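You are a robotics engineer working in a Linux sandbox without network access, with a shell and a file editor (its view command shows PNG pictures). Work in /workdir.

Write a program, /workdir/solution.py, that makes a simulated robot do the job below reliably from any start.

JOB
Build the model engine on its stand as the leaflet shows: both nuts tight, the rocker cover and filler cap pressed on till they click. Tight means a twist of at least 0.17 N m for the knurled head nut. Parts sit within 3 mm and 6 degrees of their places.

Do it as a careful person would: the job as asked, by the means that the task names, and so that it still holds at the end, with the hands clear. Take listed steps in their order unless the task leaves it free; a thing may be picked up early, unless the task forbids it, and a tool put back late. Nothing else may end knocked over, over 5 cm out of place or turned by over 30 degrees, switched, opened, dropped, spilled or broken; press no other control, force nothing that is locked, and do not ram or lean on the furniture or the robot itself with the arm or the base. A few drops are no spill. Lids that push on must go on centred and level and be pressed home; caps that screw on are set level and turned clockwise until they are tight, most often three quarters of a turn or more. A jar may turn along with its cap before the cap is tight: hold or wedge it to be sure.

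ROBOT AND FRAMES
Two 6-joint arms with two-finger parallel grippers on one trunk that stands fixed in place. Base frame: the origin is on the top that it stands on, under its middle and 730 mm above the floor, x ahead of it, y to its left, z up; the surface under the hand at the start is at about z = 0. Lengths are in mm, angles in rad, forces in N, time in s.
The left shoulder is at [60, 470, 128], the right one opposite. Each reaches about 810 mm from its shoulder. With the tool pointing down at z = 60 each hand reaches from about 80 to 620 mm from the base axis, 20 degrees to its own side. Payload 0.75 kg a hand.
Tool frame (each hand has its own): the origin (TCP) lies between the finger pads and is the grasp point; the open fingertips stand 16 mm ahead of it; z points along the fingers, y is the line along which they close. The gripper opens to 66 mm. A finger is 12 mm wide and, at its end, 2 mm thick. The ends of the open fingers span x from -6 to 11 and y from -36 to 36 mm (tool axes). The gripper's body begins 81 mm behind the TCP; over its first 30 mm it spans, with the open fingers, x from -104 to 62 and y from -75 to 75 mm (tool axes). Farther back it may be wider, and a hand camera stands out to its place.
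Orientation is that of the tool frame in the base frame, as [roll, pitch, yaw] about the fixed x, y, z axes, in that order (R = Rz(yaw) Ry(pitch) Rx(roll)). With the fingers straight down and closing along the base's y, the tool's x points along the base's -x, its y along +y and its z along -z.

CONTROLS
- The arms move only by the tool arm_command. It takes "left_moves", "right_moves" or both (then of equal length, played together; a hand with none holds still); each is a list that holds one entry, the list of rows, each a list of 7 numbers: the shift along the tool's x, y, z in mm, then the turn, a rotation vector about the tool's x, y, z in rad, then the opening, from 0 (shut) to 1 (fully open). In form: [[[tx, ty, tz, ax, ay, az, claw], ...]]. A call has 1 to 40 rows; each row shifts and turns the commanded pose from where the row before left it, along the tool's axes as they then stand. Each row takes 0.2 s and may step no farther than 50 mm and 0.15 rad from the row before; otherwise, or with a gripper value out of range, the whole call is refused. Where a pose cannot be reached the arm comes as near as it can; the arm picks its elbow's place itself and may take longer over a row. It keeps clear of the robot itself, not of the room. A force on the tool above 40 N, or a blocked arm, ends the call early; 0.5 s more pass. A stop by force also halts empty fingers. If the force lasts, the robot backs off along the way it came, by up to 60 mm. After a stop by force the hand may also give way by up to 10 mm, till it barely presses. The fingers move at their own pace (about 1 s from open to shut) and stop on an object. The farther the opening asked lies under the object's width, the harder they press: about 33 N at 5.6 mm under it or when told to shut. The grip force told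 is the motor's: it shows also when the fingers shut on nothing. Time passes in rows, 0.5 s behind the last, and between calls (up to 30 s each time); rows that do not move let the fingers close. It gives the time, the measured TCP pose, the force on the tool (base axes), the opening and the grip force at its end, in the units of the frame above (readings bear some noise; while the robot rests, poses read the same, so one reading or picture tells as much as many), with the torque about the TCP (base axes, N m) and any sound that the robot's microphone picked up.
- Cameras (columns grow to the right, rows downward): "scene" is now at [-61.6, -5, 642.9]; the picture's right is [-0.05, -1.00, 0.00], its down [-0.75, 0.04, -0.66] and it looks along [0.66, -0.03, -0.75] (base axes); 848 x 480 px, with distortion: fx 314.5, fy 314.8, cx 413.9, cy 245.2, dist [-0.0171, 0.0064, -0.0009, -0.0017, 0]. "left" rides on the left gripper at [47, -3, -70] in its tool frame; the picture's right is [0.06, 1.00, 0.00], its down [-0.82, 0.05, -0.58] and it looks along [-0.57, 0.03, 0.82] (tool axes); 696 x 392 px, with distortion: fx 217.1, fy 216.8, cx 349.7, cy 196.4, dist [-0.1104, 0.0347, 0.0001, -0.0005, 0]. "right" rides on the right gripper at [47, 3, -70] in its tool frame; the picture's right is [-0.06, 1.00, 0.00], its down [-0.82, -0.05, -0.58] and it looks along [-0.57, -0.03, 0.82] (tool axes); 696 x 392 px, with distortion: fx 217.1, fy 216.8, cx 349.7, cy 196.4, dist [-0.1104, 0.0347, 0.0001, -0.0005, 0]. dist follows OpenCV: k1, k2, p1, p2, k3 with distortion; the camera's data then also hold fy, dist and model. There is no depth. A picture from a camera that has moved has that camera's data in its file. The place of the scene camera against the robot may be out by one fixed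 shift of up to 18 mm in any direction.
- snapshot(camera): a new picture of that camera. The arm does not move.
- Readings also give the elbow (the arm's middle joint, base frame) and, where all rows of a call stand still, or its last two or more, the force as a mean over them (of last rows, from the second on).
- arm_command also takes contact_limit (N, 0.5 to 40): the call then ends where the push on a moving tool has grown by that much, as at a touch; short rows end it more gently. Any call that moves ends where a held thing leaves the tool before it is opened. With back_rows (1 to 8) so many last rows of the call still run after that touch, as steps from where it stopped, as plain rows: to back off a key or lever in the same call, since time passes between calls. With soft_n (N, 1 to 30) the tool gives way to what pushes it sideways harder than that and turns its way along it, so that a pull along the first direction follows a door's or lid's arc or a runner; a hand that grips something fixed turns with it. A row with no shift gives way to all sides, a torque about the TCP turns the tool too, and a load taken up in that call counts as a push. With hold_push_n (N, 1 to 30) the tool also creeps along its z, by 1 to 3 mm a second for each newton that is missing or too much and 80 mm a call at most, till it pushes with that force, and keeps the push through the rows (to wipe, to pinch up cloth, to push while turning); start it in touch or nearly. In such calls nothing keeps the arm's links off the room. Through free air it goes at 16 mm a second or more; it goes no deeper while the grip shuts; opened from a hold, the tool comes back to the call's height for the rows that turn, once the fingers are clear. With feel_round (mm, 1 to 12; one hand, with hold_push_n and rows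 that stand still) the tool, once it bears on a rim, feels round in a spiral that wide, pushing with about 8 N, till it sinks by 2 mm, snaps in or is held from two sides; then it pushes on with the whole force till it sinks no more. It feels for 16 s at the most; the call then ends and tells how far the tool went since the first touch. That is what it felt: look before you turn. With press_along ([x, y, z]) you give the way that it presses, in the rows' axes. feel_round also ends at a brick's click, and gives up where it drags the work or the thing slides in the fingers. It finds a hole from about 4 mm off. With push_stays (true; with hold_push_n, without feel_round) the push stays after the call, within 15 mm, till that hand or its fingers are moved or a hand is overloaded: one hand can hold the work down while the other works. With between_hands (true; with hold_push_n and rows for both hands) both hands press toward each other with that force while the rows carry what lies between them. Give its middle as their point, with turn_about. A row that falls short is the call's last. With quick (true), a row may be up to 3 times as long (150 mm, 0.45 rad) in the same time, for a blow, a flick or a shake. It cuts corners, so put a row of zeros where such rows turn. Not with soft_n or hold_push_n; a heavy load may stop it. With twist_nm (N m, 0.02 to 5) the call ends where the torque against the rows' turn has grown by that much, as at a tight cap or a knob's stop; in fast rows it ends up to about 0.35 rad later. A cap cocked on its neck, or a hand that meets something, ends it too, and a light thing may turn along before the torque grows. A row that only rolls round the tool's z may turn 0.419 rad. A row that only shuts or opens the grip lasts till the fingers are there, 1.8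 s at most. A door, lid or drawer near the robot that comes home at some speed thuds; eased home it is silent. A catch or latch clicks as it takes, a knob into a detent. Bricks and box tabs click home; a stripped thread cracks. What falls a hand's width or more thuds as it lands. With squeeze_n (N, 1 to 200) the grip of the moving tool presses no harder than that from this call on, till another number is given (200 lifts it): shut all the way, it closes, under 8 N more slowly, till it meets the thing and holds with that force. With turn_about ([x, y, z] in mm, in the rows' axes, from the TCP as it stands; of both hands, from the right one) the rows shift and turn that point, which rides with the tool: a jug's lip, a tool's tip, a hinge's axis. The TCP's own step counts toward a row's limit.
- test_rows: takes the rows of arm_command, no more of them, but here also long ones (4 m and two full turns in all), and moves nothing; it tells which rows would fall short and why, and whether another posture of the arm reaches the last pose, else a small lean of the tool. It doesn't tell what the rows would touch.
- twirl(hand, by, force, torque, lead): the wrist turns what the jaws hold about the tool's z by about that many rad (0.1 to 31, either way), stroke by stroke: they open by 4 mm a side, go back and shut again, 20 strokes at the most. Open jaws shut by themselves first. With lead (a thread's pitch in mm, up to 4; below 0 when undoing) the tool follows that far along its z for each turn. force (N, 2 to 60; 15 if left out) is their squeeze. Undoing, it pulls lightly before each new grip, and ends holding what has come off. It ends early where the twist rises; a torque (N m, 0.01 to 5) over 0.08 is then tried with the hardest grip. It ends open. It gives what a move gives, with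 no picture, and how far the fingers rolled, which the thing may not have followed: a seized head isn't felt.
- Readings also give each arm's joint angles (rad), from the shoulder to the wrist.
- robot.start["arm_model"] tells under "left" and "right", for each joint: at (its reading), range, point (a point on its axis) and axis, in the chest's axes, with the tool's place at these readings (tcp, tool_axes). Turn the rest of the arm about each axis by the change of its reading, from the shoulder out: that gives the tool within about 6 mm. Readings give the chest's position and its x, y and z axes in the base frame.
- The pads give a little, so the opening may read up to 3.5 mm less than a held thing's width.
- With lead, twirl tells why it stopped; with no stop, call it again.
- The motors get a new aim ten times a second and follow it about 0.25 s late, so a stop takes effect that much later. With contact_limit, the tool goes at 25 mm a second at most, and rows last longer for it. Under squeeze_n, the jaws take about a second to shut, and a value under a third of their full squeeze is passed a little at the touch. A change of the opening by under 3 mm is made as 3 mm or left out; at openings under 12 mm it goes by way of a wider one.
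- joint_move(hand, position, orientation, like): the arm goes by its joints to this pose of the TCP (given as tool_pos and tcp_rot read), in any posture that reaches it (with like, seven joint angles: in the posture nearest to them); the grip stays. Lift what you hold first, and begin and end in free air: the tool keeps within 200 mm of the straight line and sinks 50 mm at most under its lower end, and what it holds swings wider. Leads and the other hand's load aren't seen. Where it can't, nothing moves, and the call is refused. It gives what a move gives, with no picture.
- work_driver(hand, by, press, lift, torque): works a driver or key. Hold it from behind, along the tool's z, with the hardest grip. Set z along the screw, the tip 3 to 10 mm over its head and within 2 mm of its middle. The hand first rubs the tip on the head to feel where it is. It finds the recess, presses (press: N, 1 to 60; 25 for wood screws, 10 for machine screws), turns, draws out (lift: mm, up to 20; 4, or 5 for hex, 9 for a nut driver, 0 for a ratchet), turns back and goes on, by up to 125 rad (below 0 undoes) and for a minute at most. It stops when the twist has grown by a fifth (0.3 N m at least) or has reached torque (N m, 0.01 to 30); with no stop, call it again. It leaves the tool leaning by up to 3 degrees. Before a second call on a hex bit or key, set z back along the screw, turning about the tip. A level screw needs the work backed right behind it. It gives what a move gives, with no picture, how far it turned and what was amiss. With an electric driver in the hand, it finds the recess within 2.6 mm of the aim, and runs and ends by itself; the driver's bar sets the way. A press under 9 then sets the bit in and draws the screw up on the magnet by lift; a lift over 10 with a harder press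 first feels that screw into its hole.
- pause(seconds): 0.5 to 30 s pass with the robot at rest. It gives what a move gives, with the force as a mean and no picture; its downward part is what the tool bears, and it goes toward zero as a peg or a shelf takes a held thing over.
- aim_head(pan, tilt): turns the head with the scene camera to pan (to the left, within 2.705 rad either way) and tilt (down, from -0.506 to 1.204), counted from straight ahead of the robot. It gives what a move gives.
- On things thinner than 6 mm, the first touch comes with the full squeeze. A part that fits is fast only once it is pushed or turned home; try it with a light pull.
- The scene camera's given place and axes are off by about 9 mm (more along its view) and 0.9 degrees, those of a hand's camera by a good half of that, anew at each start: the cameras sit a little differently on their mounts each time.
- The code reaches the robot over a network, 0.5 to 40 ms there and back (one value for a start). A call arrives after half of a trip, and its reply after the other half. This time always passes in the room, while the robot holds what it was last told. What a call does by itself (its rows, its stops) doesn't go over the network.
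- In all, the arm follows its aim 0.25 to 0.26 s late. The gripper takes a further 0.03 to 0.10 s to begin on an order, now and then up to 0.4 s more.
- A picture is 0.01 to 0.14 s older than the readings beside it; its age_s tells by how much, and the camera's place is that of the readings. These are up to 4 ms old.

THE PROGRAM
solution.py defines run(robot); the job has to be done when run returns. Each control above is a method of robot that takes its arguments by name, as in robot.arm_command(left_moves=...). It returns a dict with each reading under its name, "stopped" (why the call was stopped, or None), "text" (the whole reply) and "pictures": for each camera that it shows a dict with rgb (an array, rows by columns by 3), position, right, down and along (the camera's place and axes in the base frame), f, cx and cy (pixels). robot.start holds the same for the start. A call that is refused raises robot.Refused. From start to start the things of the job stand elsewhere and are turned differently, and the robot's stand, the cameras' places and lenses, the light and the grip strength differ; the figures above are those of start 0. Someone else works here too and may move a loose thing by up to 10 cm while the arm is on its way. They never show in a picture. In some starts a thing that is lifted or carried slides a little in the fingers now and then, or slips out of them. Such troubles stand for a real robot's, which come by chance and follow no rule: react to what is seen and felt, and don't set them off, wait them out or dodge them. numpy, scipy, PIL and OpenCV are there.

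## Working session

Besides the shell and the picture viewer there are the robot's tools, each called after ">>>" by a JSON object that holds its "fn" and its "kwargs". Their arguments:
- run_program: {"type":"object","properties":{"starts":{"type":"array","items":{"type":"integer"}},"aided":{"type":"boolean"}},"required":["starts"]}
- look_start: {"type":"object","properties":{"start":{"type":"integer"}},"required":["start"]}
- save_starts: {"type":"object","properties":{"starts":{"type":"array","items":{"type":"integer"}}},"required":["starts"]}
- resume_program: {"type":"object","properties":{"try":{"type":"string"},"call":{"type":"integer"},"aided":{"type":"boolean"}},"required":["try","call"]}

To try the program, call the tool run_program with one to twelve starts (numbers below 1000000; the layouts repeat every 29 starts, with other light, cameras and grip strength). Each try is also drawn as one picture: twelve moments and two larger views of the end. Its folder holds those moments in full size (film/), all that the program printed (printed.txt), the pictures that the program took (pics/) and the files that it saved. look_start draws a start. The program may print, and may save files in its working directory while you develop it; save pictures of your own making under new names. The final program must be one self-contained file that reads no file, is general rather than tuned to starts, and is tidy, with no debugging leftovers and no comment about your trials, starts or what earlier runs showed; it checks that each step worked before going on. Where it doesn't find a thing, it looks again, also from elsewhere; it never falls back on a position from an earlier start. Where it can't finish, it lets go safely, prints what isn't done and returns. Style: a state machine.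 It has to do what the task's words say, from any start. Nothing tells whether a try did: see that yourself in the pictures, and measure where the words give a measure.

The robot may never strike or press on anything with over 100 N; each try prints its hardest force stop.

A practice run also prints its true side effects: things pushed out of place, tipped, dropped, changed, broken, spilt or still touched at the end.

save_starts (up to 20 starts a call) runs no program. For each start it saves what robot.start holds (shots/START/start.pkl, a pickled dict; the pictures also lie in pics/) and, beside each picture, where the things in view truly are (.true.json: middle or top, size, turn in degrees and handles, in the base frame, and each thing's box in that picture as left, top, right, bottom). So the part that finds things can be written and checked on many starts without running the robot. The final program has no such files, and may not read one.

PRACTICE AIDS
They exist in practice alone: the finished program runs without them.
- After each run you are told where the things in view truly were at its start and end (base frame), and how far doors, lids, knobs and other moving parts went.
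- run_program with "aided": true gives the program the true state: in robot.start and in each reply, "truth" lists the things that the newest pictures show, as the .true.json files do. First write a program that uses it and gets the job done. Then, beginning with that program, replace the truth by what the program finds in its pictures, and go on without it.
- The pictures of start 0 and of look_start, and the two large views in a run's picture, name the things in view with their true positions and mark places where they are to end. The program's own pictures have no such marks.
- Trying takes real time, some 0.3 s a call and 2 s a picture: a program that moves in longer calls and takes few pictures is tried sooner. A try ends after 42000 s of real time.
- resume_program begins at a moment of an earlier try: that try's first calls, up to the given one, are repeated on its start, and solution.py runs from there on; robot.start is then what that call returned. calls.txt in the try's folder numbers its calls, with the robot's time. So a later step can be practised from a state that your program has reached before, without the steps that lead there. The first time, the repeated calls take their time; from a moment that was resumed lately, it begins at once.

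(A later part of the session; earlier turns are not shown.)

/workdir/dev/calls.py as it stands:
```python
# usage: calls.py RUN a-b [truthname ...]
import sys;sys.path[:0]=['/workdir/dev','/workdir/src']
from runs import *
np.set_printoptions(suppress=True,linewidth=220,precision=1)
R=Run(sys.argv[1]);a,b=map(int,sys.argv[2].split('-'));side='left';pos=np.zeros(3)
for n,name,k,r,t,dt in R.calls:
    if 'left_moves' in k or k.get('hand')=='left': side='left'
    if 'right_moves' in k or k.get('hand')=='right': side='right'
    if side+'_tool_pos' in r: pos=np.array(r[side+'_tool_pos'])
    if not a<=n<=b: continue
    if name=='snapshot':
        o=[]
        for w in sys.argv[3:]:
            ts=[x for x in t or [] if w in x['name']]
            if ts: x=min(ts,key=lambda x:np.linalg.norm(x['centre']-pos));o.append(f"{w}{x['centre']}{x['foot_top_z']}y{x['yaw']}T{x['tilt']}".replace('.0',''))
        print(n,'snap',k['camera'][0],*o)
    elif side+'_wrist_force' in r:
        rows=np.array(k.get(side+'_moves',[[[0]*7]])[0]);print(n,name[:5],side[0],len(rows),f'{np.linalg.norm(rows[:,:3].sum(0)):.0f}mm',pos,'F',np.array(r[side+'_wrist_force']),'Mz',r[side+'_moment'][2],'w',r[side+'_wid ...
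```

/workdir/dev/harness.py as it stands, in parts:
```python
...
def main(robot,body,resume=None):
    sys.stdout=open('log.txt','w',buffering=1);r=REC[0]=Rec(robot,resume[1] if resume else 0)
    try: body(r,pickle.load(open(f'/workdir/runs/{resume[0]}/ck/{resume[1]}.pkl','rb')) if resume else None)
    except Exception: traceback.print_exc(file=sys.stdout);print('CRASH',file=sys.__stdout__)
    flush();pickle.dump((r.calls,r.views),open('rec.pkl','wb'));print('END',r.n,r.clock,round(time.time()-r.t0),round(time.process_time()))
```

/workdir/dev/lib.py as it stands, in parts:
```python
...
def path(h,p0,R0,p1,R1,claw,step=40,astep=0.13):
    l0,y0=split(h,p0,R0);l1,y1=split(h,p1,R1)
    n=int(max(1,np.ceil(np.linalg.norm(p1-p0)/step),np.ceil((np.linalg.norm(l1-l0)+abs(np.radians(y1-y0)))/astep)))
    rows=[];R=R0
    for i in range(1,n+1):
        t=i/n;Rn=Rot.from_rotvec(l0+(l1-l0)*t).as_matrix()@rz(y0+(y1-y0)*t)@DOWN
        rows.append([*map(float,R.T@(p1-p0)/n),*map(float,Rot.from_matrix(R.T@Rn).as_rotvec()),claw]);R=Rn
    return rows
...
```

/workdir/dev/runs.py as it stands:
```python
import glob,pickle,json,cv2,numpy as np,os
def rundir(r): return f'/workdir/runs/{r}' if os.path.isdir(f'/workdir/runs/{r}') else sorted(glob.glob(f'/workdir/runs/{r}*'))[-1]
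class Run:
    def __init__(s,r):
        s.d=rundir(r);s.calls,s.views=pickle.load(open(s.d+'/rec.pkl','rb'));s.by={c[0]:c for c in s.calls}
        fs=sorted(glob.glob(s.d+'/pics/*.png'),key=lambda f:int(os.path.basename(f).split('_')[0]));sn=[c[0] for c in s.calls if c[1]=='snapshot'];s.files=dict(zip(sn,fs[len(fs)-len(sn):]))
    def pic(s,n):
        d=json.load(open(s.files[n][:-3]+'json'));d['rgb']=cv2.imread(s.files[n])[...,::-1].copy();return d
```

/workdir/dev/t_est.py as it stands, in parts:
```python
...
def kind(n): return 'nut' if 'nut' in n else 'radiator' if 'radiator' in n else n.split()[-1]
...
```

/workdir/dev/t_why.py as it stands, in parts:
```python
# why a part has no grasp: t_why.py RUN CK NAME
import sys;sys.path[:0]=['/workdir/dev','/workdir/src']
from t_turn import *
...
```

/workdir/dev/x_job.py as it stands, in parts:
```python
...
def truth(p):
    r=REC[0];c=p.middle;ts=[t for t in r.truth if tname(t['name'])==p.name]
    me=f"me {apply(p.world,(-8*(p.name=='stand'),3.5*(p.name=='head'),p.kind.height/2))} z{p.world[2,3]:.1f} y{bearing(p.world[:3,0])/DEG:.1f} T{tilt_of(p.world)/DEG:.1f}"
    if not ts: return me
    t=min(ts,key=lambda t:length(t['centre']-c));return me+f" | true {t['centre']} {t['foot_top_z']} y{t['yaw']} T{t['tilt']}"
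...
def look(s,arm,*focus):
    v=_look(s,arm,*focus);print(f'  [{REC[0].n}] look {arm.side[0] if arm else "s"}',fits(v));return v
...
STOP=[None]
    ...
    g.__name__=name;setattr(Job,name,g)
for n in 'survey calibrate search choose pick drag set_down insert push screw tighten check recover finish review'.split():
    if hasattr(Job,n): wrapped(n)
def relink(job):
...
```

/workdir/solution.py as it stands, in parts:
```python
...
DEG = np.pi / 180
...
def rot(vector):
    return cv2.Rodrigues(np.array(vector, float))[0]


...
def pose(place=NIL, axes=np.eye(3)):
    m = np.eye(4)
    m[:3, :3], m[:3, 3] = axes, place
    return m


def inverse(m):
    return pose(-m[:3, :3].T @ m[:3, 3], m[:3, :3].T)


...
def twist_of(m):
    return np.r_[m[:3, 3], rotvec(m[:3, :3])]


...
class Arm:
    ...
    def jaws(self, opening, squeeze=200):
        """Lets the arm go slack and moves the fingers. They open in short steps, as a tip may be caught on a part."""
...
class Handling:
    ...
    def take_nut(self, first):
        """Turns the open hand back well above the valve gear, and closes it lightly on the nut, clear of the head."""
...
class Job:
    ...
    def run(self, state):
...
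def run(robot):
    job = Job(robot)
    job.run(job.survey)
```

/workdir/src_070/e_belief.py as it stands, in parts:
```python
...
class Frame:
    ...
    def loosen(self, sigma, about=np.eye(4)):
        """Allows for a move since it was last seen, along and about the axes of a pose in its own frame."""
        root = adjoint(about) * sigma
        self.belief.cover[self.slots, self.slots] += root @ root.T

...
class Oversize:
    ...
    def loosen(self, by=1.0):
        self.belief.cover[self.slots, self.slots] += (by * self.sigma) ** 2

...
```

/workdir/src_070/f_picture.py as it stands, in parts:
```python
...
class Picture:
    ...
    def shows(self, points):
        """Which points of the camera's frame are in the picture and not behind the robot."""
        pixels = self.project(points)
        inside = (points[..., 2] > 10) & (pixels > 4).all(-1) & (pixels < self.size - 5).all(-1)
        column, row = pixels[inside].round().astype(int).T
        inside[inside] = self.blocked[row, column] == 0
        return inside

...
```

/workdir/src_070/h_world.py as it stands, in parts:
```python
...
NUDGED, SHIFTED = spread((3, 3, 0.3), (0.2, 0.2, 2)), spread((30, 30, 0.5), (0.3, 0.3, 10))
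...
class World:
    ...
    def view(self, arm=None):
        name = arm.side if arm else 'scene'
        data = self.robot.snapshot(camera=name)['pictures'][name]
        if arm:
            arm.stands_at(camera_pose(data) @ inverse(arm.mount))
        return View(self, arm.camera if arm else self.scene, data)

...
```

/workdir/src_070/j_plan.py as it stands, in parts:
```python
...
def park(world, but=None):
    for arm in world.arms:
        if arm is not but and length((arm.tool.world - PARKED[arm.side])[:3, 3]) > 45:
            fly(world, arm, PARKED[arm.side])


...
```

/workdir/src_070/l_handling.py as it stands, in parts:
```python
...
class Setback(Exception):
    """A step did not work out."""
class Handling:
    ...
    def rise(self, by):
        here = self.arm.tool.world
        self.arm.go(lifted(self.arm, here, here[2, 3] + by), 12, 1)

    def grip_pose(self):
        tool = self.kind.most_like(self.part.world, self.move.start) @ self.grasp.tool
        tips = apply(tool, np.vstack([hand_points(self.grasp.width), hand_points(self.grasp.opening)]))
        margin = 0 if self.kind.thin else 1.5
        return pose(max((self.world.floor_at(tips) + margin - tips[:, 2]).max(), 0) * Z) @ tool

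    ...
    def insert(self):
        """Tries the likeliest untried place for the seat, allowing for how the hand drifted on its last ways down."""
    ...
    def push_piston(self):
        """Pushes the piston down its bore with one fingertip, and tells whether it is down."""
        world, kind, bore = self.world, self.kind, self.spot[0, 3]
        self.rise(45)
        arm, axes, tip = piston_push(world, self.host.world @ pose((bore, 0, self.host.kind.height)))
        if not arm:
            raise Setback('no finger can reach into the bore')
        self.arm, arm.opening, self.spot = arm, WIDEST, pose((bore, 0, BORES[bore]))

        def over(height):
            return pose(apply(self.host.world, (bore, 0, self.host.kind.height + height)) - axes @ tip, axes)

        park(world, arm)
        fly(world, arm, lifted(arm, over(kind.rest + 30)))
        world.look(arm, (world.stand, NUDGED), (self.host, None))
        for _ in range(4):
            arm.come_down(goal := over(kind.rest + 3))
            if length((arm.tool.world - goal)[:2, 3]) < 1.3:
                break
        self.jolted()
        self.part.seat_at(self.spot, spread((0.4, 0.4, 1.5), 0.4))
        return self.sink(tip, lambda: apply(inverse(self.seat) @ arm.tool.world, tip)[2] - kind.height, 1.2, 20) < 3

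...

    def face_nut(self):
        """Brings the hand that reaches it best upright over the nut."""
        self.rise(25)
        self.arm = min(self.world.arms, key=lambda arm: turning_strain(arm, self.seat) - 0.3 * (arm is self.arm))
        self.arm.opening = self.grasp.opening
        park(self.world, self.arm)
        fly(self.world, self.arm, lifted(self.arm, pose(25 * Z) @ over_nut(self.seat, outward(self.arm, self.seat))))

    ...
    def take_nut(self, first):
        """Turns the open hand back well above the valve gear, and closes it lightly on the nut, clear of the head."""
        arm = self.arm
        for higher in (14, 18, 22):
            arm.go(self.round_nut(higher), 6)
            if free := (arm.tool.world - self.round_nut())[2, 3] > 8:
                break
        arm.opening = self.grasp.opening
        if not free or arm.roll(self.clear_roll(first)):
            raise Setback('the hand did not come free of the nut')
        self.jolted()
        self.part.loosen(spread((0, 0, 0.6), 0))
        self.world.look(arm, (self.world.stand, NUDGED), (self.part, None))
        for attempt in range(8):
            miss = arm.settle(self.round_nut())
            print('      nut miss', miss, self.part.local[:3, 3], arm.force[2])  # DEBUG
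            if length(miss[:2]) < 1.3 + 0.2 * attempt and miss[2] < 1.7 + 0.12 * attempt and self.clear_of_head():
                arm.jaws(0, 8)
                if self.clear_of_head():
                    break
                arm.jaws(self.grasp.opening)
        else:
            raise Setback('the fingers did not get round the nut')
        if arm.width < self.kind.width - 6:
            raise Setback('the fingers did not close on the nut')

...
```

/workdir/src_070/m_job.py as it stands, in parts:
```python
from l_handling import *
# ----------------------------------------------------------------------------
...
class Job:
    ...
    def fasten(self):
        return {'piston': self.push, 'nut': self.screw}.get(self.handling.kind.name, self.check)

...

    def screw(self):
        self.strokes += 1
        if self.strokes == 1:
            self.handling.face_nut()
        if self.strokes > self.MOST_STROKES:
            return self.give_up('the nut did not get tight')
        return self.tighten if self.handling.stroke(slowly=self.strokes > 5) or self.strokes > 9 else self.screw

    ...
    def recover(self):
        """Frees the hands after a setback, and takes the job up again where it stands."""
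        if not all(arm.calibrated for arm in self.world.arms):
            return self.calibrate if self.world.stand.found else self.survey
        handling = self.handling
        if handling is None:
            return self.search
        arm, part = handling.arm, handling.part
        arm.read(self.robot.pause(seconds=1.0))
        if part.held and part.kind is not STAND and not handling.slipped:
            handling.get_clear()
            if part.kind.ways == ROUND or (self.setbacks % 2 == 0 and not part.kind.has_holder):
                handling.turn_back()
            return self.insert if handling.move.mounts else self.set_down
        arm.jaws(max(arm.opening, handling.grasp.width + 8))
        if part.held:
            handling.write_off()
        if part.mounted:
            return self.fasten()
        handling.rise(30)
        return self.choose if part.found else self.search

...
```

```bash
cd /workdir && cat src/k_scout.py; grep -n -A14 'SCREW' runs/069_start476/log.txt | sed -n '28,62p'
```

```text
from j_plan import *
# ----------------------------------------------------------------------------
# Looking about: the survey, the arms' calibration, and the search for parts
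# ----------------------------------------------------------------------------


@dataclass(eq=False)
class Lead:
    """Something unexplained, and from where it was seen."""
    strength: float
    place: np.ndarray
    eye: np.ndarray

    def as_top_of(self, kind):
        """Where a tall part's middle is, if its top was all that showed."""
        ray = self.eye - self.place
        return self.place + ray / ray[2] * (BOARD_TOP + kind.height - self.place[2]) - kind.height / 2 * Z


class Scout:
    def __init__(self, world):
        self.world, self.leads, self.blanks, self.doubtful = world, [], [], {}
        self.unseen = np.ones(CELLS.shape[:2], np.float32)

    def missing(self):
        parts = [part for part in [self.world.stand] + self.world.parts if not part.found]
        return list(dict.fromkeys(part.kind for part in parts))

    def missing_large(self):
        """Those that the scene camera can make out."""
        return [kind for kind in self.missing() if kind.ways != ROUND and self.world.named(kind.name).as_laid]

    def sought(self):
        return list(dict.fromkeys(self.missing() + [part.kind for part in self.doubtful]))

    def vacancy(self, sighting):
        """The part that a sighting may be: a missing one, or else one that was seen far less clearly."""
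        parts = [part for part in [self.world.stand] + self.world.parts if not part.found]
        parts += [part for part in sorted(self.doubtful, key=self.doubtful.get)
                  if self.doubtful[part] < sighting.merit - 0.1]
        return next((part for part in parts if part.kind is sighting.kind), None)

    def adopt(self, view, sighting):
        world, part, sigma = self.world, self.vacancy(sighting), sighting.sigma
        self.doubtful.pop(part, None)
        overlooked = length(sighting.middle - part.middle) < 5 and sighting.world[:3, 2] @ part.world[:3, 2] > 0.85
        part.need = max(part.need - 0.07, 0.26) if overlooked else Part.need
        part.as_laid &= part is world.stand or not overlooked
        if np.ptp(world.floor_at(apply(sighting.world, 1.2 * part.kind.shape.corners))):
            sigma = np.hypot(sigma, spread(3 if part.kind.ways == ROUND else 1.5, (1.2, 1.2, 0)))
        if enter(view, part, sighting.world, sigma):
            if sighting.merit < 0.5:
                self.doubtful[part] = sighting.merit
            into = inverse(part.world)
            self.leads = [lead for lead in self.leads if not part.kind.shape.hides(
                apply(into, [lead.place + 15 * unit(lead.place - lead.eye)]), apply(into, lead.eye), 6)[0]]
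        return part

    def survey(self, pan):
        """Finds the board, the leaflet and the large parts with the scene camera."""
        world = self.world
        world.robot.aim_head(pan=pan, tilt=1.0)
        data = world.robot.snapshot(camera='scene')['pictures']['scene']
        world.scene.put(GROUND, camera_pose(data), spread((11, 10, 13), 0.85))
        view = View(world, world.scene, data)
        if not (view.track(world.board) if world.board.found else find_board(view)):
            return
        find_leaflet(view)
        for part in world.present():
            if part.kind.ways != ROUND:
                view.track(part)
        self.find_large(view)

    def find_large(self, view):
        for kind in sorted(self.missing_large(), key=lambda kind: -kind.size):
            finder, sightings = Finder(view), []
            for _, place in finder.spots(np.clip(0.7 * kind.size, 28, 50))[:14]:
                sightings += finder.sight([kind], place)
                if any(sighting.merit > 0.75 for sighting in sightings):
                    break
            best = max(sightings, key=lambda sighting: sighting.merit, default=None)
            if best and best.merit > 0.42:
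                self.adopt(view, best)

    def calibrate(self, arm):
        """Learns an arm's errors by looking at known parts in several postures; tells in how many it saw them."""
        world, shoulder, seen = self.world, arm.linkage.shoulder, 0
        near = min((part for part in world.present() if part.name in ('stand', 'block', 'head')),
                   key=lambda part: length(part.middle - shoulder))
        for part, turn, lean, height in ((near, -70, 0, 150), (near, 60, 0, 135), (world.stand, 100, 25, 190),
                                         (world.stand, 0, 20, 190), (world.stand, -100, 25, 190)):
            out = unit((part.middle - shoulder) * (1, 1, 0))
            axes = rot(bearing(out) * Z) @ rot(-lean * DEG * Y) @ rot(turn * DEG * Z) @ DOWN
            place = part.middle * (1, 1, 0) + height * (Z - 0.7 * np.tan(lean * DEG) * out)
            fly(world, arm, lifted(arm, pose(place, axes)))
            seen += any(fit.good for fit in world.look(arm, (part, SHIFTED)).fits.values())
            if not turn:
                world.check_mount(arm, world.robot.snapshot(camera=arm.side)['pictures'][arm.side])
        return seen

    def note(self, finder):
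        """Keeps what a picture leaves unexplained, and what it shows to be bare."""
        self.unseen *= 1 - finder.bare() * (0.6 if finder.view.camera is self.world.scene else 0.9)
        for strength, place in finder.spots(20):
            if all(length(place - old) > 18 for old in self.blanks + [lead.place for lead in self.leads]):
                self.leads.append(Lead(strength, place, finder.eye[:3, 3]))

    def notice_absent(self, view):
        """Takes a loose part as missing where a picture should show it well and does not."""
        absent = [part for part, fit in view.fits.items() if part in self.world.present() and not part.mounted
                  and fit.count > 100 and fit.share < 0.2]
        for part in absent:
            part.found = False
        return bool(absent)

    def overview(self):
        park(self.world)
        view = self.world.look(None, (self.world.board, None))
        self.notice_absent(view)
        self.find_large(view)
        self.note(Finder(view))

    def search(self, most):
        """Inspects so many places at most, till no part is missing or in doubt."""
        self.leads, self.blanks, self.doubtful, overviews = [], [], {}, 0
        self.unseen[:] = 1
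        for _ in range(most + 1 + most // 5):
            if not self.missing() and not self.in_doubt():
                break
            if len(self.blanks) >= 5 * overviews:
                self.overview()
                overviews += 1
            else:
                self.inspect(self.next_lead())

    def in_doubt(self):
        """A part that showed poorly may still turn up at a clear lead, and one that hardly showed, anywhere."""
        weakest = min(self.doubtful.values(), default=1)
        return (self.doubtful and self.clear_leads()) or (weakest < 0.4 and len(self.blanks) < 12)

    def clear_leads(self):
        return [lead for lead in self.leads if lead.strength > 0.2]

    def next_lead(self):
        """The clear lead nearest to where a part was lost; failing that, the place that has been seen least."""
        world = self.world
        lost = next((part.middle for part in world.parts if not part.found and part.local[:3, 3].any()), 3000 * Y)
        if clear := self.clear_leads():
            return min(clear, key=lambda lead: length((lead.place - lost)[:2]) - 300 * min(lead.strength, 0.35))
        cells = apply(world.board.world, CELLS)
        beyond = np.maximum((np.abs(CELLS[..., :2]) - BOARD_HALF).max(2), 0)
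        chance = self.unseen * (Relief(world).clearance(cells) > 8) * np.exp(-(beyond / 70) ** 2)
        chance *= 1 + 4 * np.exp(-(length((cells - lost)[..., :2]) / 100) ** 2)
        chance = cv2.GaussianBlur(chance, (0, 0), 12 / CELL)
        faint = max(self.leads, key=lambda lead: lead.strength, default=None)
        if faint and faint.strength > 0.25 * chance.max():
            return faint
        place = cells[np.unravel_index(chance.argmax(), chance.shape)]
        return Lead(0, place, place + Z)

    def inspect(self, lead):
        """Looks at a place, from several sides where in doubt, and adopts the missing part that is there."""
        world, place, finders, guesses, best = self.world, lead.place, [], [], None
        self.leads = [other for other in self.leads if length(other.place - place) > 10]
        self.unseen[length(apply(world.board.world, CELLS) - place) < 20] *= 0.3
        crowded = any(length(other.place - place) < 90 for other in self.clear_leads())
        tallest = max(kind.extent for kind in self.sought())
        for least, margin in ((0.55, 0.12), (0.36, 0.06), (0.31, 0)):
            lowest = 55 if best and best.kind.extent < 45 and not crowded else max(85, tallest + 25)
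            view = visit(world, place, (world.board, None), lowest=lowest, unlike=[old.eye[:3, 3] for old in finders])
            if not view:
                break
            if self.notice_absent(view):
                self.leads.append(lead)
                return self.overview()
            finder = Finder(view)
            finders.append(finder)
            spots = [spot for _, spot in finder.spots(20) if length(spot - place) < 35]
            spot = next((spot for spot in spots if length(spot - place) < 25), spots[0] if spots else place)
            guesses += distinct(finder.sight_near(self.sought(), spot))[:5]
            for kind in self.sought():
                if kind.height > 40 and all(guess.merit < 0.45 for guess in guesses):
                    guesses += [guess for guess in finder.sight([kind], lead.as_top_of(kind)) if guess.merit > 0.36]
            guesses = ranked([agreed(finders, guess) for guess in guesses]) if finders[1:] else best_first(guesses)
            if not guesses or (guesses[0].merit < 0.3 and not spots):
                break
            best = guesses[0]
            rivals = [guess.merit for guess in guesses
                      if length(guess.middle - best.middle) < 15 and not guess.rests_like(best)]
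            print('   sight', [(g.kind.name, round(tilt_of(g.world) / DEG), round(float(g.merit), 2)) for g in guesses[:4]])  # DEBUG
            if best.merit >= max(least, max(rivals, default=0) + margin) and (best.sigma is LEVEL or finders[1:]):
                if self.vacancy(best) and self.adopt(view, best).found:
                    return self.note(Finder(view))
            if best.merit > 0.36:
                place = np.r_[best.middle[:2], place[2]]
        self.blanks.append(lead.place)
        for finder in finders[:1]:
            self.note(finder)


def agreed(finders, guess):
    """A sighting as several pictures rate it together."""
    verdicts = [finder.judge(guess, 3) for finder in finders]
    return replace(verdicts[-1], merit=np.mean([verdict.merit for verdict in verdicts]),
                   span=sum(verdict.span for verdict in verdicts))
512-      nut miss [ 0.7 -0.   1.2] [-56.1  -0.1 109.2] 0.8
513-  [1078] arm_command stopped in row 30 (left hand): the torque grew by the amount asked; the commanded pose is now the measured one {}
514-   stroke 2.19 -0.08 21.1 [ 0.  -0.4 23.7]
515-== [1081] t=817 real=1856 TIGHTEN nut me [364.7  15.4 124.6] z117.6 y30.2 T0.3 | true [362.0, 11.0, 125.0] [118.0, 132.0] y-152.0 T0
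516-  [1084] look l stand:16,0.43,0.5 nut:54,0.85,0.8 diator:45,0.90,1.3 head:124,0.68,1.0
517-      nut miss [ 1.1 -0.2  0.6] [-56.  -0. 109.] 0.8
518-   tighten [0.0, 0.18, 0.22, 0.25, 0.26]
519-== [1093] t=832 real=1900 CHECK nut me [364.4  15.3 124.4] z117.4 y30.2 T0.2 | true [362.0, 11.0, 124.0] [117.0, 131.0] y-73.0 T0
520-  [1095] look l stand:29,0.49,0.4 nut:55,0.80,0.6 diator:68,0.88,1.6 head:141,0.72,1.4
521-   share 0.8
522-   seated True [ 0.2  0.1  2.  -0.4  0.1  0. ]
523-   seated True [ 0.2  0.1  2.  -0.4  0.1  0. ]
--
542:== [1131] t=859 real=1938 SCREW nut me [367.  -97.  123.2] z116.2 y31.7 T0.2 | true [364.0, -101.0, 130.0] [123.0, 137.0] y25.0 T0
543-  [1136] look r stand:61,0.60,0.4 nut:55,0.82,2.6 head:120,0.75,1.1
544-      nut miss [0.1 1.2 0.3] [ 55.7  -0.2 113.7] 2.1
545-   stroke 2.79 0.06 20.9 [-0.3  0.  24.7]
546:== [1140] t=874 real=1974 SCREW nut me [366.7 -96.7 129.5] z122.5 y31.8 T0.3 | true [364.0, -101.0, 130.0] [123.0, 137.0] y25.0 T0
547-  [1143] look r stand:62,0.58,0.5 nut:54,0.82,0.7 head:132,0.76,0.7
548-      nut miss [ 0.5 -0.5  0.2] [ 55.7  -0.1 113.3] 1.7
549-   stroke 2.79 0.07 20.9 [-0.7 -0.5 25.1]
550:== [1149] t=888 real=2011 SCREW nut me [366.7 -96.4 129.1] z122.1 y31.8 T0.3 | true [364.0, -101.0, 129.0] [122.0, 136.0] y142.0 T0
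551-  [1152] look r stand:60,0.61,0.8 nut:54,0.91,1.2 head:128,0.77,0.8
552-      nut miss [-0.6  1.2  0.3] [ 55.8  -0.1 113. ] 2.1
553-      nut miss [-0.7  0.3 -1.6] [ 55.8  -0.1 113. ] 2.3
554-   stroke 2.79 0.05 20.9 [-0.3 -0.5 22.6]
555:== [1157] t=905 real=2055 SCREW nut me [366.1 -97.1 128.7] z121.7 y31.7 T0.3 | true [363.0, -101.0, 129.0] [122.0, 136.0] y-86.0 T0
556-  [1160] look r stand:59,0.66,0.9 nut:54,0.81,1.2 head:129,0.75,0.5
557-      nut miss [ 0.5  0.5 -0.8] [ 55.8  -0.  112.3] 1.7
558-   stroke 2.79 0.08 20.9 [-0.3 -0.  23.6]
559:== [1164] t=919 real=2092 SCREW nut me [365.5 -97.1 128. ] z121.0 y31.5 T0.3 | true [362.0, -101.0, 128.0] [121.0, 135.0] y49.0 T0
560-  [1167] look r stand:62,0.60,0.5 nut:54,0.82,1.2 head:137,0.78,0.4
561-      nut miss [-0.8 -0.1  0.1] [ 55.8  -0.  111.5] 1.7
562-   stroke 2.79 0.09 20.9 [-0.9  0.1 23.6]
563:== [1171] t=932 real=2126 SCREW nut me [365.  -97.3 127.2] z120.2 y31.3 T0.3 | true [362.0, -101.0, 127.0] [120.0, 134.0] y-175.0 T0
```

```bash
cd /workdir && for x in "064_start459 627-640" "064_start459 778-789" "064_start458 617-629" "058_start446 782-794" "058_start438 639-652" "051_start301 744-756" "050_start263 860-871"; do echo "-- $x"; python3 dev/calls.py $x stand nut | cut -c1-170; done
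```

```text
-- 064_start459 627-640
627 arm_c r 4 24mm [327.7 -72.5 153.8] F [-0.6  0.2 -3. ] Mz -0.04 w 31.2  
628 arm_c r 12 0mm [328.6 -73.7 155.9] F [-0.3  1.3 -1.8] Mz -0.05 w 37.0  
629 snap r stand[299, -35, 70][9, 130]y127T0 nut[328, -73, 124][117, 131]y139T0
630 arm_c r 6 32mm [328.1 -74.4 135.9] F [-2.1 -0.5  0.5] Mz -0.1 w 37.0  
631 arm_c r 2 7mm [328.4 -73.3 136.7] F [ 1.3  2.8 -0.4] Mz -0.01 w 21.3  
632 arm_c r 28 0mm [333.  -82.  136.8] F [-1.2 -2.7 -0.5] Mz -0.04 w 17.9  stopped in row 7 (right hand): the torque grew by 
634 joint r 1 0mm [338.6 -87.  136.8] F [ 0.2 -0.5 -0.5] Mz 0.05 w 0.4  stopped (right hand): the held thing left the tool
635 arm_c r 11 15mm [333.1 -80.6 140.8] F [ 1.5  1.  -0.8] Mz 0.04 w 31.4  
637 joint r 1 0mm [333.3 -80.3 140.8] F [2.4 2.8 0.2] Mz -0.01 w 31.4  
638 arm_c r 4 23mm [326.5 -72.5 152.2] F [ 1.3  0.4 -2.7] Mz 0.04 w 31.4  
639 arm_c r 3 0mm [326.6 -72.2 154.2] F [ 0.3  0.  -2.5] Mz -0.05 w 37.4  
640 snap r stand[302, -34, 70][9, 130]y128T0 nut[331, -72, 124][117, 131]y133T0
-- 064_start459 778-789
778 arm_c r 12 0mm [252.   11.6 154.6] F [-0.2 -1.5 -0.1] Mz -0.07 w 36.7  
779 snap r stand[292, -37, 70][9, 130]y134T0 nut[247, 9, 124][117, 131]y117T0
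780 arm_c r 6 9mm [248.    9.2 138. ] F [3.5 7.3 0.8] Mz -0.06 w 36.7  
781 arm_c r 2 5mm [247.    8.9 139. ] F [-1.  -2.1  0.7] Mz 0.03 w 21.9  
782 arm_c r 27 0mm [235.3  14.3 140.9] F [-0.2 -0.1  0.4] Mz -0.02 w 5.5  stopped in row 19 (right hand): the held thing lef
784 joint r 1 0mm [234.6  15.1 141.3] F [-0.2  1.9  0.6] Mz -0.05 w 0.0  
785 arm_c r 11 5mm [235.1  14.5 140.6] F [1.8 6.8 1. ] Mz -0.02 w 31.4  
786 arm_c r 5 18mm [246.9  10.7 154.2] F [-1.5 -3.3 -2.8] Mz -0.1 w 31.4  
787 arm_c r 8 0mm [249.1  10.2 155.1] F [-1.2 -3.  -1.8] Mz -0.04 w 37.2  
788 snap r stand[293, -34, 70][9, 130]y132T0 nut[250, 14, 124][117, 131]y43T0
789 arm_c r 6 26mm [249.9  14.2 136. ] F [-1.   2.6  2.7] Mz -0.09 w 37.2  
-- 064_start458 617-629
617 arm_c r 4 22mm [242.  -49.4 157.8] F [ 0.5  0.  -2.4] Mz 0.03 w 31.2  
618 arm_c r 14 0mm [241.6 -48.7 161.4] F [ 0.8 -0.8 -2.3] Mz -0.04 w 37.2  
619 snap r stand[284, -27, 70][9, 130]y16T0 nut[238, -40, 125][118, 132]y111T0
620 arm_c r 6 30mm [240.7 -47.7 145.3] F [0.2 0.7 1.2] Mz -0.06 w 37.2  
621 arm_c r 2 9mm [241.2 -48.4 144.9] F [ 0.5  0.5 -0.6] Mz -0.04 w 21.2  
622 arm_c r 33 0mm [243.2 -41.8 148.3] F [ 0.   3.1 -1.5] Mz -0.03 w 1.2  stopped in row 33 (right hand): the held thing lef
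624 joint r 1 0mm [242.3 -41.1 148.5] F [-1.1 -0.8 -3.2] Mz -0.06 w 0.0  
625 arm_c r 11 3mm [243.8 -41.2 149. ] F [0.9 1.7 2. ] Mz -0.02 w 31.0  
626 arm_c r 3 21mm [241.2 -48.2 156.7] F [-1.7  1.4 -2.1] Mz -0.03 w 31.0  
627 arm_c r 13 0mm [241.6 -47.8 158.7] F [ 0.1  3.4 -1.6] Mz -0.07 w 37.0  
628 snap r stand[283, -27, 70][9, 130]y16T0 nut[237, -41, 124][117, 131]y-132T0
629 arm_c r 6 30mm [240.3 -48.4 142.6] F [0.2 0.  1.6] Mz -0.06 w 37.0  
-- 058_start446 782-794
782 arm_c r 6 19mm [339.3 -18.1 137.6] F [4.9 7.5 1.4] Mz -0.08 w 36.8  
783 arm_c r 2 9mm [340.5 -17.  138.8] F [-4.7 -7.3 -1.5] Mz -0.02 w 36.8  
784 arm_c r 6 8mm [341.9 -16.4 141.2] F [2.7 5.9 1.9] Mz -0.04 w 36.8  
785 arm_c r 3 15mm [341.8 -16.6 134.8] F [0.8 1.5 1.5] Mz -0.03 w 36.8  
786 arm_c r 2 10mm [341.6 -16.8 135.9] F [-0.1 -1.3  0.8] Mz -0.06 w 22.1  
787 arm_c r 27 0mm [330.9  -7.6 135.5] F [1.2 2.  0.5] Mz 0.02 w 16.6  stopped in row 23 (right hand): the held thing lef
789 joint r 1 0mm [330.9  -7.6 135.5] F [-0.9  0.1  0. ] Mz 0.0 w 16.6  
790 arm_c r 2 0mm [330.9  -7.5 135.5] F [-0.1  1.5  0.5] Mz 0.02 w 30.5  
791 arm_c r 5 17mm [339.7 -15.2 147. ] F [-4.6 -7.3 -2.9] Mz -0.06 w 30.5  
792 arm_c r 10 0mm [342.2 -15.  146. ] F [0.5 0.4 1.3] Mz -0.06 w 36.5  
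793 snap r stand[361, -65, 70][9, 130]y-61T0 nut[338, -23, 124][117, 131]y28T0
794 arm_c r 6 6mm [337.5 -17.6 135.6] F [4.7 8.4 1.8] Mz 0.0 w 36.5  
-- 058_start438 639-652
639 arm_c r 14 0mm [289.  -24.8 152.5] F [-0.9 -1.1 -1.9] Mz -0.04 w 36.8  
640 snap r stand[350, -40, 70][9, 130]y170T0 nut[287, -29, 124][117, 131]y122T0
641 arm_c r 6 32mm [287.2 -25.2 134.6] F [-1.   0.5  1.6] Mz -0.06 w 36.8  
642 arm_c r 2 9mm [286.3 -25.  134.3] F [1.5 2.5 0.3] Mz 0.09 w 22.4  
643 arm_c r 32 0mm [289.6 -29.6 136.3] F [-0.2 -1.3  1. ] Mz -0.09 w 18.2  stopped in row 12 (right hand): the torque grew by
645 joint r 1 0mm [289.2 -29.9 136. ] F [-0.4  1.   1.3] Mz -0.03 w 16.4  
646 arm_c r 2 4mm [289.1 -30.1 136.1] F [-0.7  0.   3.5] Mz -0.08 w 14.8  stopped in row 1 (right hand): the held thing left
647 pause r 1 0mm [289.1 -30.1 136.1] F [ 0.1 -0.7  4.9] Mz -0.07 w 14.8  
649 joint r 1 0mm [289.1 -30.1 136.1] F [-0.5  0.4  3.4] Mz -0.08 w 14.8  
650 arm_c r 2 0mm [286. -28. 136.] F [0.3 2.1 1.1] Mz 0.02 w 30.6  
651 arm_c r 4 17mm [287.1 -25.3 149.2] F [-2.8 -3.  -1.9] Mz -0.03 w 30.8  
652 arm_c r 5 0mm [287.7 -23.3 152.5] F [-1.2 -0.8  0.2] Mz -0.04 w 36.8  
-- 051_start301 744-756
744 arm_c r 4 9mm [351.6 -14.8 147.3] F [-4.6 -7.5 -2.6] Mz -0.02 w 31.0  
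745 arm_c r 11 0mm [352.1 -14.4 148.7] F [-1.3 -4.8 -2. ] Mz -0.01 w 37.0  
746 snap r stand[370, -65, 70][9, 130]y-67T0 nut[351, -21, 124][117, 131]y162T0
747 arm_c r 6 3mm [350.6 -14.6 137. ] F [5.5 8.  1.6] Mz -0.06 w 37.0  
748 arm_c r 2 5mm [350.4 -14.4 136.8] F [-2.4 -3.3  1. ] Mz -0.01 w 22.0  
749 arm_c r 27 0mm [339.6  -2.7 138.6] F [3.7 6.5 2.3] Mz -0.03 w 0.0  stopped in row 24 (right hand): the held thing lef
751 joint r 1 0mm [339.6  -2.7 138.6] F [-0.8 -1.5 -0.2] Mz -0.03 w 0.0  
752 arm_c r 2 0mm [339.7  -2.6 138.6] F [-0.5  0.2  0. ] Mz -0.01 w 31.0  
753 arm_c r 5 19mm [350.5 -14.1 148. ] F [-6.1 -8.  -2.9] Mz 0.04 w 31.0  
754 arm_c r 10 0mm [351.9 -13.2 147.8] F [1.1 2.9 1.6] Mz -0.06 w 37.0  
755 snap r stand[367, -66, 70][9, 130]y-65T0 nut[347, -23, 124][117, 131]y25T0
756 arm_c r 6 7mm [346.1 -14.5 136.7] F [4.8 7.9 0.7] Mz -0.06 w 37.0  
-- 050_start263 860-871
860 arm_c r 6 2mm [135.  -83.  131.5] F [-0.8  0.1  3.1] Mz -0.07 w 37.1  
861 arm_c r 2 1mm [135.  -82.9 131.3] F [-0.4  3.   8.7] Mz -0.06 w 37.4  
862 arm_c r 6 2mm [133.8 -82.5 129.8] F [-2.6  1.8  3.2] Mz -0.07 w 36.9  
863 arm_c r 2 8mm [133.4 -82.8 128.9] F [-0.5  2.3  0.5] Mz -0.02 w 21.2  
864 arm_c r 28 0mm [136.8 -84.6 129.1] F [ 0.3 -0.7  0.3] Mz -0.03 w 14.8  stopped in row 5 (right hand): the held thing left
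866 joint r 1 0mm [136.8 -84.6 129.2] F [0.3 0.9 0. ] Mz 0.01 w 14.6  
867 arm_c r 2 1mm [136.6 -84.3 129.1] F [0.9 1.  0.2] Mz -0.02 w 31.3  
868 arm_c r 4 21mm [135.5 -84.6 142.6] F [ 0.4 -0.1 -2.8] Mz 0.0 w 31.3  
869 arm_c r 2 0mm [135.7 -84.4 144.3] F [ 0.   0.9 -2.1] Mz -0.05 w 37.4  
870 snap r stand[171, -111, 66][-1, 134]y-34T3 nut[128, -83, 118][110, 126]y-146T3
871 arm_c r 6 28mm [128.5 -78.3 128.2] F [0.  1.4 1.3] Mz -0.05 w 37.4  
```

```bash
cd /workdir && cat > /tmp/e.py <<'E'
import sys;sys.path.insert(0,'/workdir/dev');from sub import *
sub('l_handling','''    def grip_pose(self):
''','''    def find_stand(self):
        """Takes the hands out of the scene camera's way, and finds the stand anew."""
        world = self.world
        self.rise(45)
        park(world)
        world.stand.loosen(2 * NUDGED)
        if not world.look(None, (world.board, None), (world.stand, SHIFTED)).shows(world.stand):
            raise Setback('the stand was not found')

    def grip_pose(self):
''')
sub('l_handling','''        world.look(arm, (world.stand, NUDGED), (self.host, None))
        for _ in range(4):
''','''        if not world.look(arm, (world.stand, NUDGED), (self.host, None, 0.45)).shows(self.host):
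            raise Setback('the stand is not where it was')
        for _ in range(4):
''')
sub('l_handling','''        self.world.look(arm, (self.world.stand, NUDGED), (self.part, None))
        for attempt in range(8):
''','''        view = self.world.look(arm, (self.world.stand, NUDGED), (self.part, None))
        if not view.shows(self.part) and not view.shows(self.host):
            raise Setback('the stand is not where it was')
        for attempt in range(8):
''')
sub('m_job',"""'nut': self.screw}""","""'nut': self.face_nut}""")
sub('m_job','''    def screw(self):
        self.strokes += 1
        if self.strokes == 1:
            self.handling.face_nut()
''','''    def face_nut(self):
        self.handling.face_nut()
        return self.screw

    def screw(self):
        self.strokes += 1
''')
sub('m_job','''        if part.mounted:
            return self.fasten()
''','''        if part.mounted:
            handling.find_stand()
            return self.fasten()
''')
E
python3 /tmp/e.py && diff -r src src_070 -x __pycache__ | grep -c '^[<>]'; sed -i 's/insert push screw/insert push face_nut screw/' dev/x_job.py; cat dev/x_turn.py | head -40; grep -E '^== .*(TIGHTEN|PUSH)' runs/069_start47[6-9]/log.txt | cut -c1-120; grep -E "stand me" runs/069*/log.txt | grep -E "CHOOSE|ADOPT" | cut -c1-170
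```

```text
25
# short job; each large part is let go once in flight
from x_job import *
import x_job
from x_fall import drop,true_of
DONE=set();WHAT=['radiator','block','head','rocker cover'];DROP=WHAT;SEED=[0]
_carry=Handling.carry
def carry(h):
    n=h.kind.name
    if n in DROP and not getattr(h.part,'dropped',0):
        h.part.dropped=1;rng=np.random.default_rng(int(os.getcwd().split('start')[-1].split('_')[0])*7+WHAT.index(n)+SEED[0])
        u=drop(h,rng,n!='radiator');h.world.view(None);t=true_of(n);print('DROPPED',n,t and t['tilt'],file=sys.__stdout__);print('DROPPED',round(u,2),truth(h.part))
        h.rise(25);h.arm.jaws(0);raise Stopped('injected drop')
    return _carry(h)
Handling.carry=carry
_leave=Handling.leave_on_seat
def leave(h):
    g=h.world.named('gasket');g.seat_at=lambda *a:None;_leave(h);del g.seat_at
Handling.leave_on_seat=leave
def body(robot,obj):
    K={k.name:k for k in KINDS};job,name=obj or (Job(robot),'survey');left=[k.name for k,_ in job.steps] if obj else WHAT
    if obj: relink(job)
    job.steps=[(K[n],K[n].seats[0]) for n in left];job.MOST_PLACES=18
    STOP[0]=lambda job,name:job.setbacks>=4 or job.moves>=8
    job.run(getattr(job,name))
    if job.steps and job.steps[0][0].name=='radiator' and not job.world.named('radiator').held:
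        print('RADIATOR FAILED',job.trouble,file=sys.__stdout__);job.steps.pop(0);job.world.named('radiator').found=True;job.setbacks=job.moves=0;job.run(job.choose)
    print('LEFT',[k.name for k,_ in job.steps],job.trouble,file=sys.__stdout__)
runs/069_start476/log.txt:== [537] t=336 real=501 PUSH piston me [364.9  -5.8  82.1] z70.1 y-15.8 T0.1 | true [362.0, -1
runs/069_start476/log.txt:== [575] t=378 real=580 PUSH piston me [364.  -30.7  82.1] z70.1 y-15.5 T0.2 | true [361.0, -3
runs/069_start476/log.txt:== [612] t=425 real=661 PUSH piston me [364.4 -55.2  82.2] z70.2 y-14.3 T0.2 | true [361.0, -5
runs/069_start476/log.txt:== [834] t=531 real=810 PUSH piston me [365.5 -79.8  82.5] z70.5 y-14.4 T0.1 | true [363.0, -8
runs/069_start476/log.txt:== [1081] t=817 real=1856 TIGHTEN nut me [364.7  15.4 124.6] z117.6 y30.2 T0.3 | true [362.0, 
runs/069_start476/log.txt:== [1208] t=1018 real=2418 TIGHTEN nut me [363.9 -98.5 124. ] z117.0 y30.7 T0.4 | true [361.0,
runs/069_start477/log.txt:== [241] t=249 real=372 PUSH piston me [235.6 -29.   81.3] z69.3 y-107.2 T1.1 | true [235.0, -
runs/069_start477/log.txt:== [327] t=299 real=475 PUSH piston me [211.1 -34.5  81. ] z69.0 y-62.2 T1.1 | true [211.0, -3
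runs/069_start477/log.txt:== [423] t=334 real=551 PUSH piston me [186.9 -40.3  80.7] z68.7 y28.0 T1.0 | true [186.0, -38
runs/069_start477/log.txt:== [504] t=385 real=650 PUSH piston me [163.2 -44.3  80.2] z68.2 y-167.0 T1.3 | true [162.0, -
runs/069_start477/log.txt:== [765] t=674 real=1749 TIGHTEN nut me [255.7 -24.4 125.8] z118.8 y42.5 T0.8 | true [256.0, -
runs/069_start477/log.txt:== [959] t=839 real=2224 TIGHTEN nut me [140.1 -45.  124.8] z117.8 y72.0 T0.8 | true [139.0, -
runs/069_start478/log.txt:== [245] t=301 real=463 PUSH piston me [383.1  12.3  81.7] z69.7 y-9.5 T0.1 | true [388.0, 11.
runs/069_start478/log.txt:== [308] t=344 real=538 PUSH piston me [378.4 -10.7  82. ] z70.0 y-9.9 T0.2 | true [384.0, -12
runs/069_start478/log.txt:== [352] t=382 real=616 PUSH piston me [374.6 -36.2  82.3] z70.3 y4.9 T0.1 | true [380.0, -38.
runs/069_start478/log.txt:== [388] t=425 real=690 PUSH piston me [370.1 -60.9  82.4] z70.4 y140.7 T0.1 | true [376.0, -6
runs/069_start478/log.txt:== [580] t=704 real=1639 TIGHTEN nut me [384.2  33.8 124.8] z117.8 y36.2 T0.2 | true [390.0, 3
runs/069_start478/log.txt:== [698] t=908 real=2280 TIGHTEN nut me [368.5 -76.6 123.6] z116.6 y-22.8 T0.3 | true [373.0, 
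runs/069_start479/log.txt:== [251] t=285 real=437 PUSH piston me [356.5 -12.7  81.8] z69.8 y-164.7 T0.2 | true [357.0, -
runs/069_start479/log.txt:== [297] t=340 real=553 PUSH piston me [355.8 -37.3  81.8] z69.8 y-45.2 T0.1 | true [356.0, -3
runs/069_start479/log.txt:== [337] t=390 real=639 PUSH piston me [356.  -61.1  82. ] z70.0 y-14.7 T0.1 | true [357.0, -6
runs/069_start479/log.txt:== [374] t=441 real=721 PUSH piston me [356.2 -87.2  82.1] z70.1 y164.7 T0.1 | true [357.0, -8
runs/069_start479/log.txt:== [632] t=757 real=1796 TIGHTEN nut me [352.   10.2 125.9] z118.9 y-16.8 T0.2 | true [353.0, 
runs/069_start479/log.txt:== [768] t=963 real=2455 TIGHTEN nut me [ 348.6 -102.8  124. ] z117.0 y14.7 T0.5 | true [350.0
```

```bash
cd /workdir && cat > dev/x_shift.py <<'E'
# from a TIGHTEN or PUSH checkpoint: the stand is believed somewhere else than it is
from x_job import *
import x_job
class Done(Exception): pass
def grip(h,*a,**k):
    h.take_nut(-2.4);w=h.arm.width;h.arm.jaws(h.kind.width+8);raise Done(f'width {w}')
Handling.stroke=Handling.tighten=grip
def body(robot,obj):
    job,name=obj;relink(job);w=job.world;h=job.handling;rng=np.random.default_rng(robot.n)
    STOP[0]=lambda job,name:name in('check','finish')
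    for d,turn in((3,1),(5,2),(7,3),(7,0),(10,3),(10,0),(14,5),(24,0),(30,10),(60,15),(90,20)):
        h.rise(45);a=rng.uniform(0,2*np.pi) if turn else rng.choice([0,np.pi]);before=w.stand.world.copy()
        w.stand.local=w.stand.local@pose((d*np.cos(a),d*np.sin(a),0),rot(turn*rng.choice([-1,1])*DEG*Z))
        job.setbacks=0;job.strokes=6;res='ended'
        try: job.run(job.fasten())
        except Done as e: res=str(e)
        print('SHIFT',d,turn,round(a/DEG),'setbacks',job.setbacks,job.trouble if job.setbacks else '',res,(twist_of(inverse(before)@w.stand.world)*(1,1,1,57,57,57)).round(1),file=sys.__stdout__)
        print('SHIFT',d,truth(w.stand))
        if job.setbacks>5: break
E
cat > dev/stub_shift.sh <<'E'
#!/bin/bash
{ echo "import sys; sys.path[:0]=['/workdir/dev']"; echo "import harness,x_shift"; echo "def run(robot): harness.main(robot,x_shift.body,resume=('$1',$2))"; } > /workdir/solution.py
E
chmod +x dev/stub_shift.sh; dev/stub_shift.sh 069_start477 959; ls runs/069_start477/ck | grep -x -E '959.pkl|504.pkl'
```

```text
504.pkl
959.pkl
```

>>> {"fn": "resume_program", "kwargs": {"try": "069_start477", "call": 959, "aided": true}}

```text
start 477: the program ran to its end; ended at 1152 s after 167 calls; force stops 0; side effects: none; picture: runs/072_start477/film.png
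truly, at the start (base frame, mm): engine display stand middle [207.0, -33.0, 68.0], turned -168.0 degrees; model engine block middle [472.0, 165.0, 30.0], turned -91.0 degrees; model piston middle [222.0, 209.0, 21.0], turned 7.0 degrees; model piston middle [378.0, 1.0, 21.0], turned 76.0 degrees; model piston middle [238.0, 84.0, 21.0], turned 61.0 degrees; model piston middle [216.0, 271.0, 21.0], turned 18.0 degrees; model head gasket middle [387.0, 167.0, 19.0], turned -91.0 degrees; model cylinder head middle [446.0, -251.0, 28.0], turned -91.0 degrees; model air cleaner middle [499.0, -370.0, 18.0], turned -10.0 degrees; model exhaust stack middle [298.0, -344.0, 39.0], turned -35.0 degrees; model radiator core middle [450.0, 284.0, 54.0], turned -91.0 degrees; model oil filter middle [370.0, 70.0, 26.0], turned 15.0 degrees; knurled head nut middle [426.0, -406.0, 16.0], turned 161.0 degrees; knurled head nut middle [258.0, -389.0, 16.0], turned -164.0 degrees; model rocker cover middle [346.0, -224.0, 21.0], turned -91.0 degrees; model filler cap middle [292.0, -170.0, 16.0], turned 129.0 degrees
truly, at the end (base frame, mm): engine display stand middle [201.0, -34.0, 68.0], turned -165.0 degrees; model engine block middle [193.0, -36.0, 72.0], turned 15.0 degrees; model piston middle [205.0, -32.0, 74.0], turned -49.0 degrees; model piston middle [157.0, -45.0, 79.0], turned -88.0 degrees; model piston middle [181.0, -39.0, 73.0], turned 91.0 degrees; model piston middle [229.0, -26.0, 81.0], turned -86.0 degrees; model head gasket middle [193.0, -36.0, 94.0], turned 15.0 degrees; model cylinder head middle [193.0, -39.0, 114.0], turned -165.0 degrees; model air cleaner middle [499.0, -370.0, 18.0], turned -10.0 degrees; model exhaust stack middle [298.0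, -344.0, 39.0], turned -35.0 degrees; model radiator core middle [286.0, -12.0, 71.0], turned 14.0 degrees; model oil filter middle [233.0, 17.0, 41.0], turned 15.0 degrees; knurled head nut middle [137.0, -50.0, 120.0], turned -126.0 degrees; knurled head nut middle [246.0, -22.0, 123.0], turned -127.0 degrees; model rocker cover middle [346.0, -224.0, 21.0], turned -91.0 degrees; model filler cap middle [292.0, -171.0, 16.0], turned 129.0 degrees
SHIFT 3 1 221 setbacks 0  width 21.1 [-0.3 -1.4  0.   0.   0.   0.3]
SHIFT 5 2 173 setbacks 0  width 20.8 [-4.5  0.5 -0.  -0.   0.   1.8]
SHIFT 7 3 263 setbacks 0  width 20.9 [-0.3 -5.5 -0.  -0.  -0.   3.3]
SHIFT 7 0 180 setbacks 0  width 20.9 [-4.6  0.5  0.  -0.   0.   0.3]
SHIFT 10 3 80 setbacks 0  width 20.8 [ 2.3  7.8 -0.   0.   0.  -3.4]
SHIFT 10 0 0 setbacks 1 the stand is not where it was width 21.3 [10.6 -1.6  0.1 -0.5  0.3 -0.9]
SHIFT 14 5 121 setbacks 0  width 20.9 [-7.2 11.8 -0.   0.  -0.  -5. ]
SHIFT 24 0 0 setbacks 1 the stand is not where it was width 21.0 [ 9.2 -8.9  0.2  0.   0.1  6.7]
SHIFT 30 10 66 setbacks 1 the stand is not where it was width 21.1 [ 0.1  0.1 -0.1  0.6  0.  -0.4]
SHIFT 60 15 276 setbacks 1 the stand is not where it was width 20.9 [ 0.8 -0.7 -1.  -0.3 -1.3 -0.8]
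SHIFT 90 20 291 setbacks 3 the stand was not found width 21.1 [ 0.2  1.8 -0.6  1.3 -0.1 -0.1]
```

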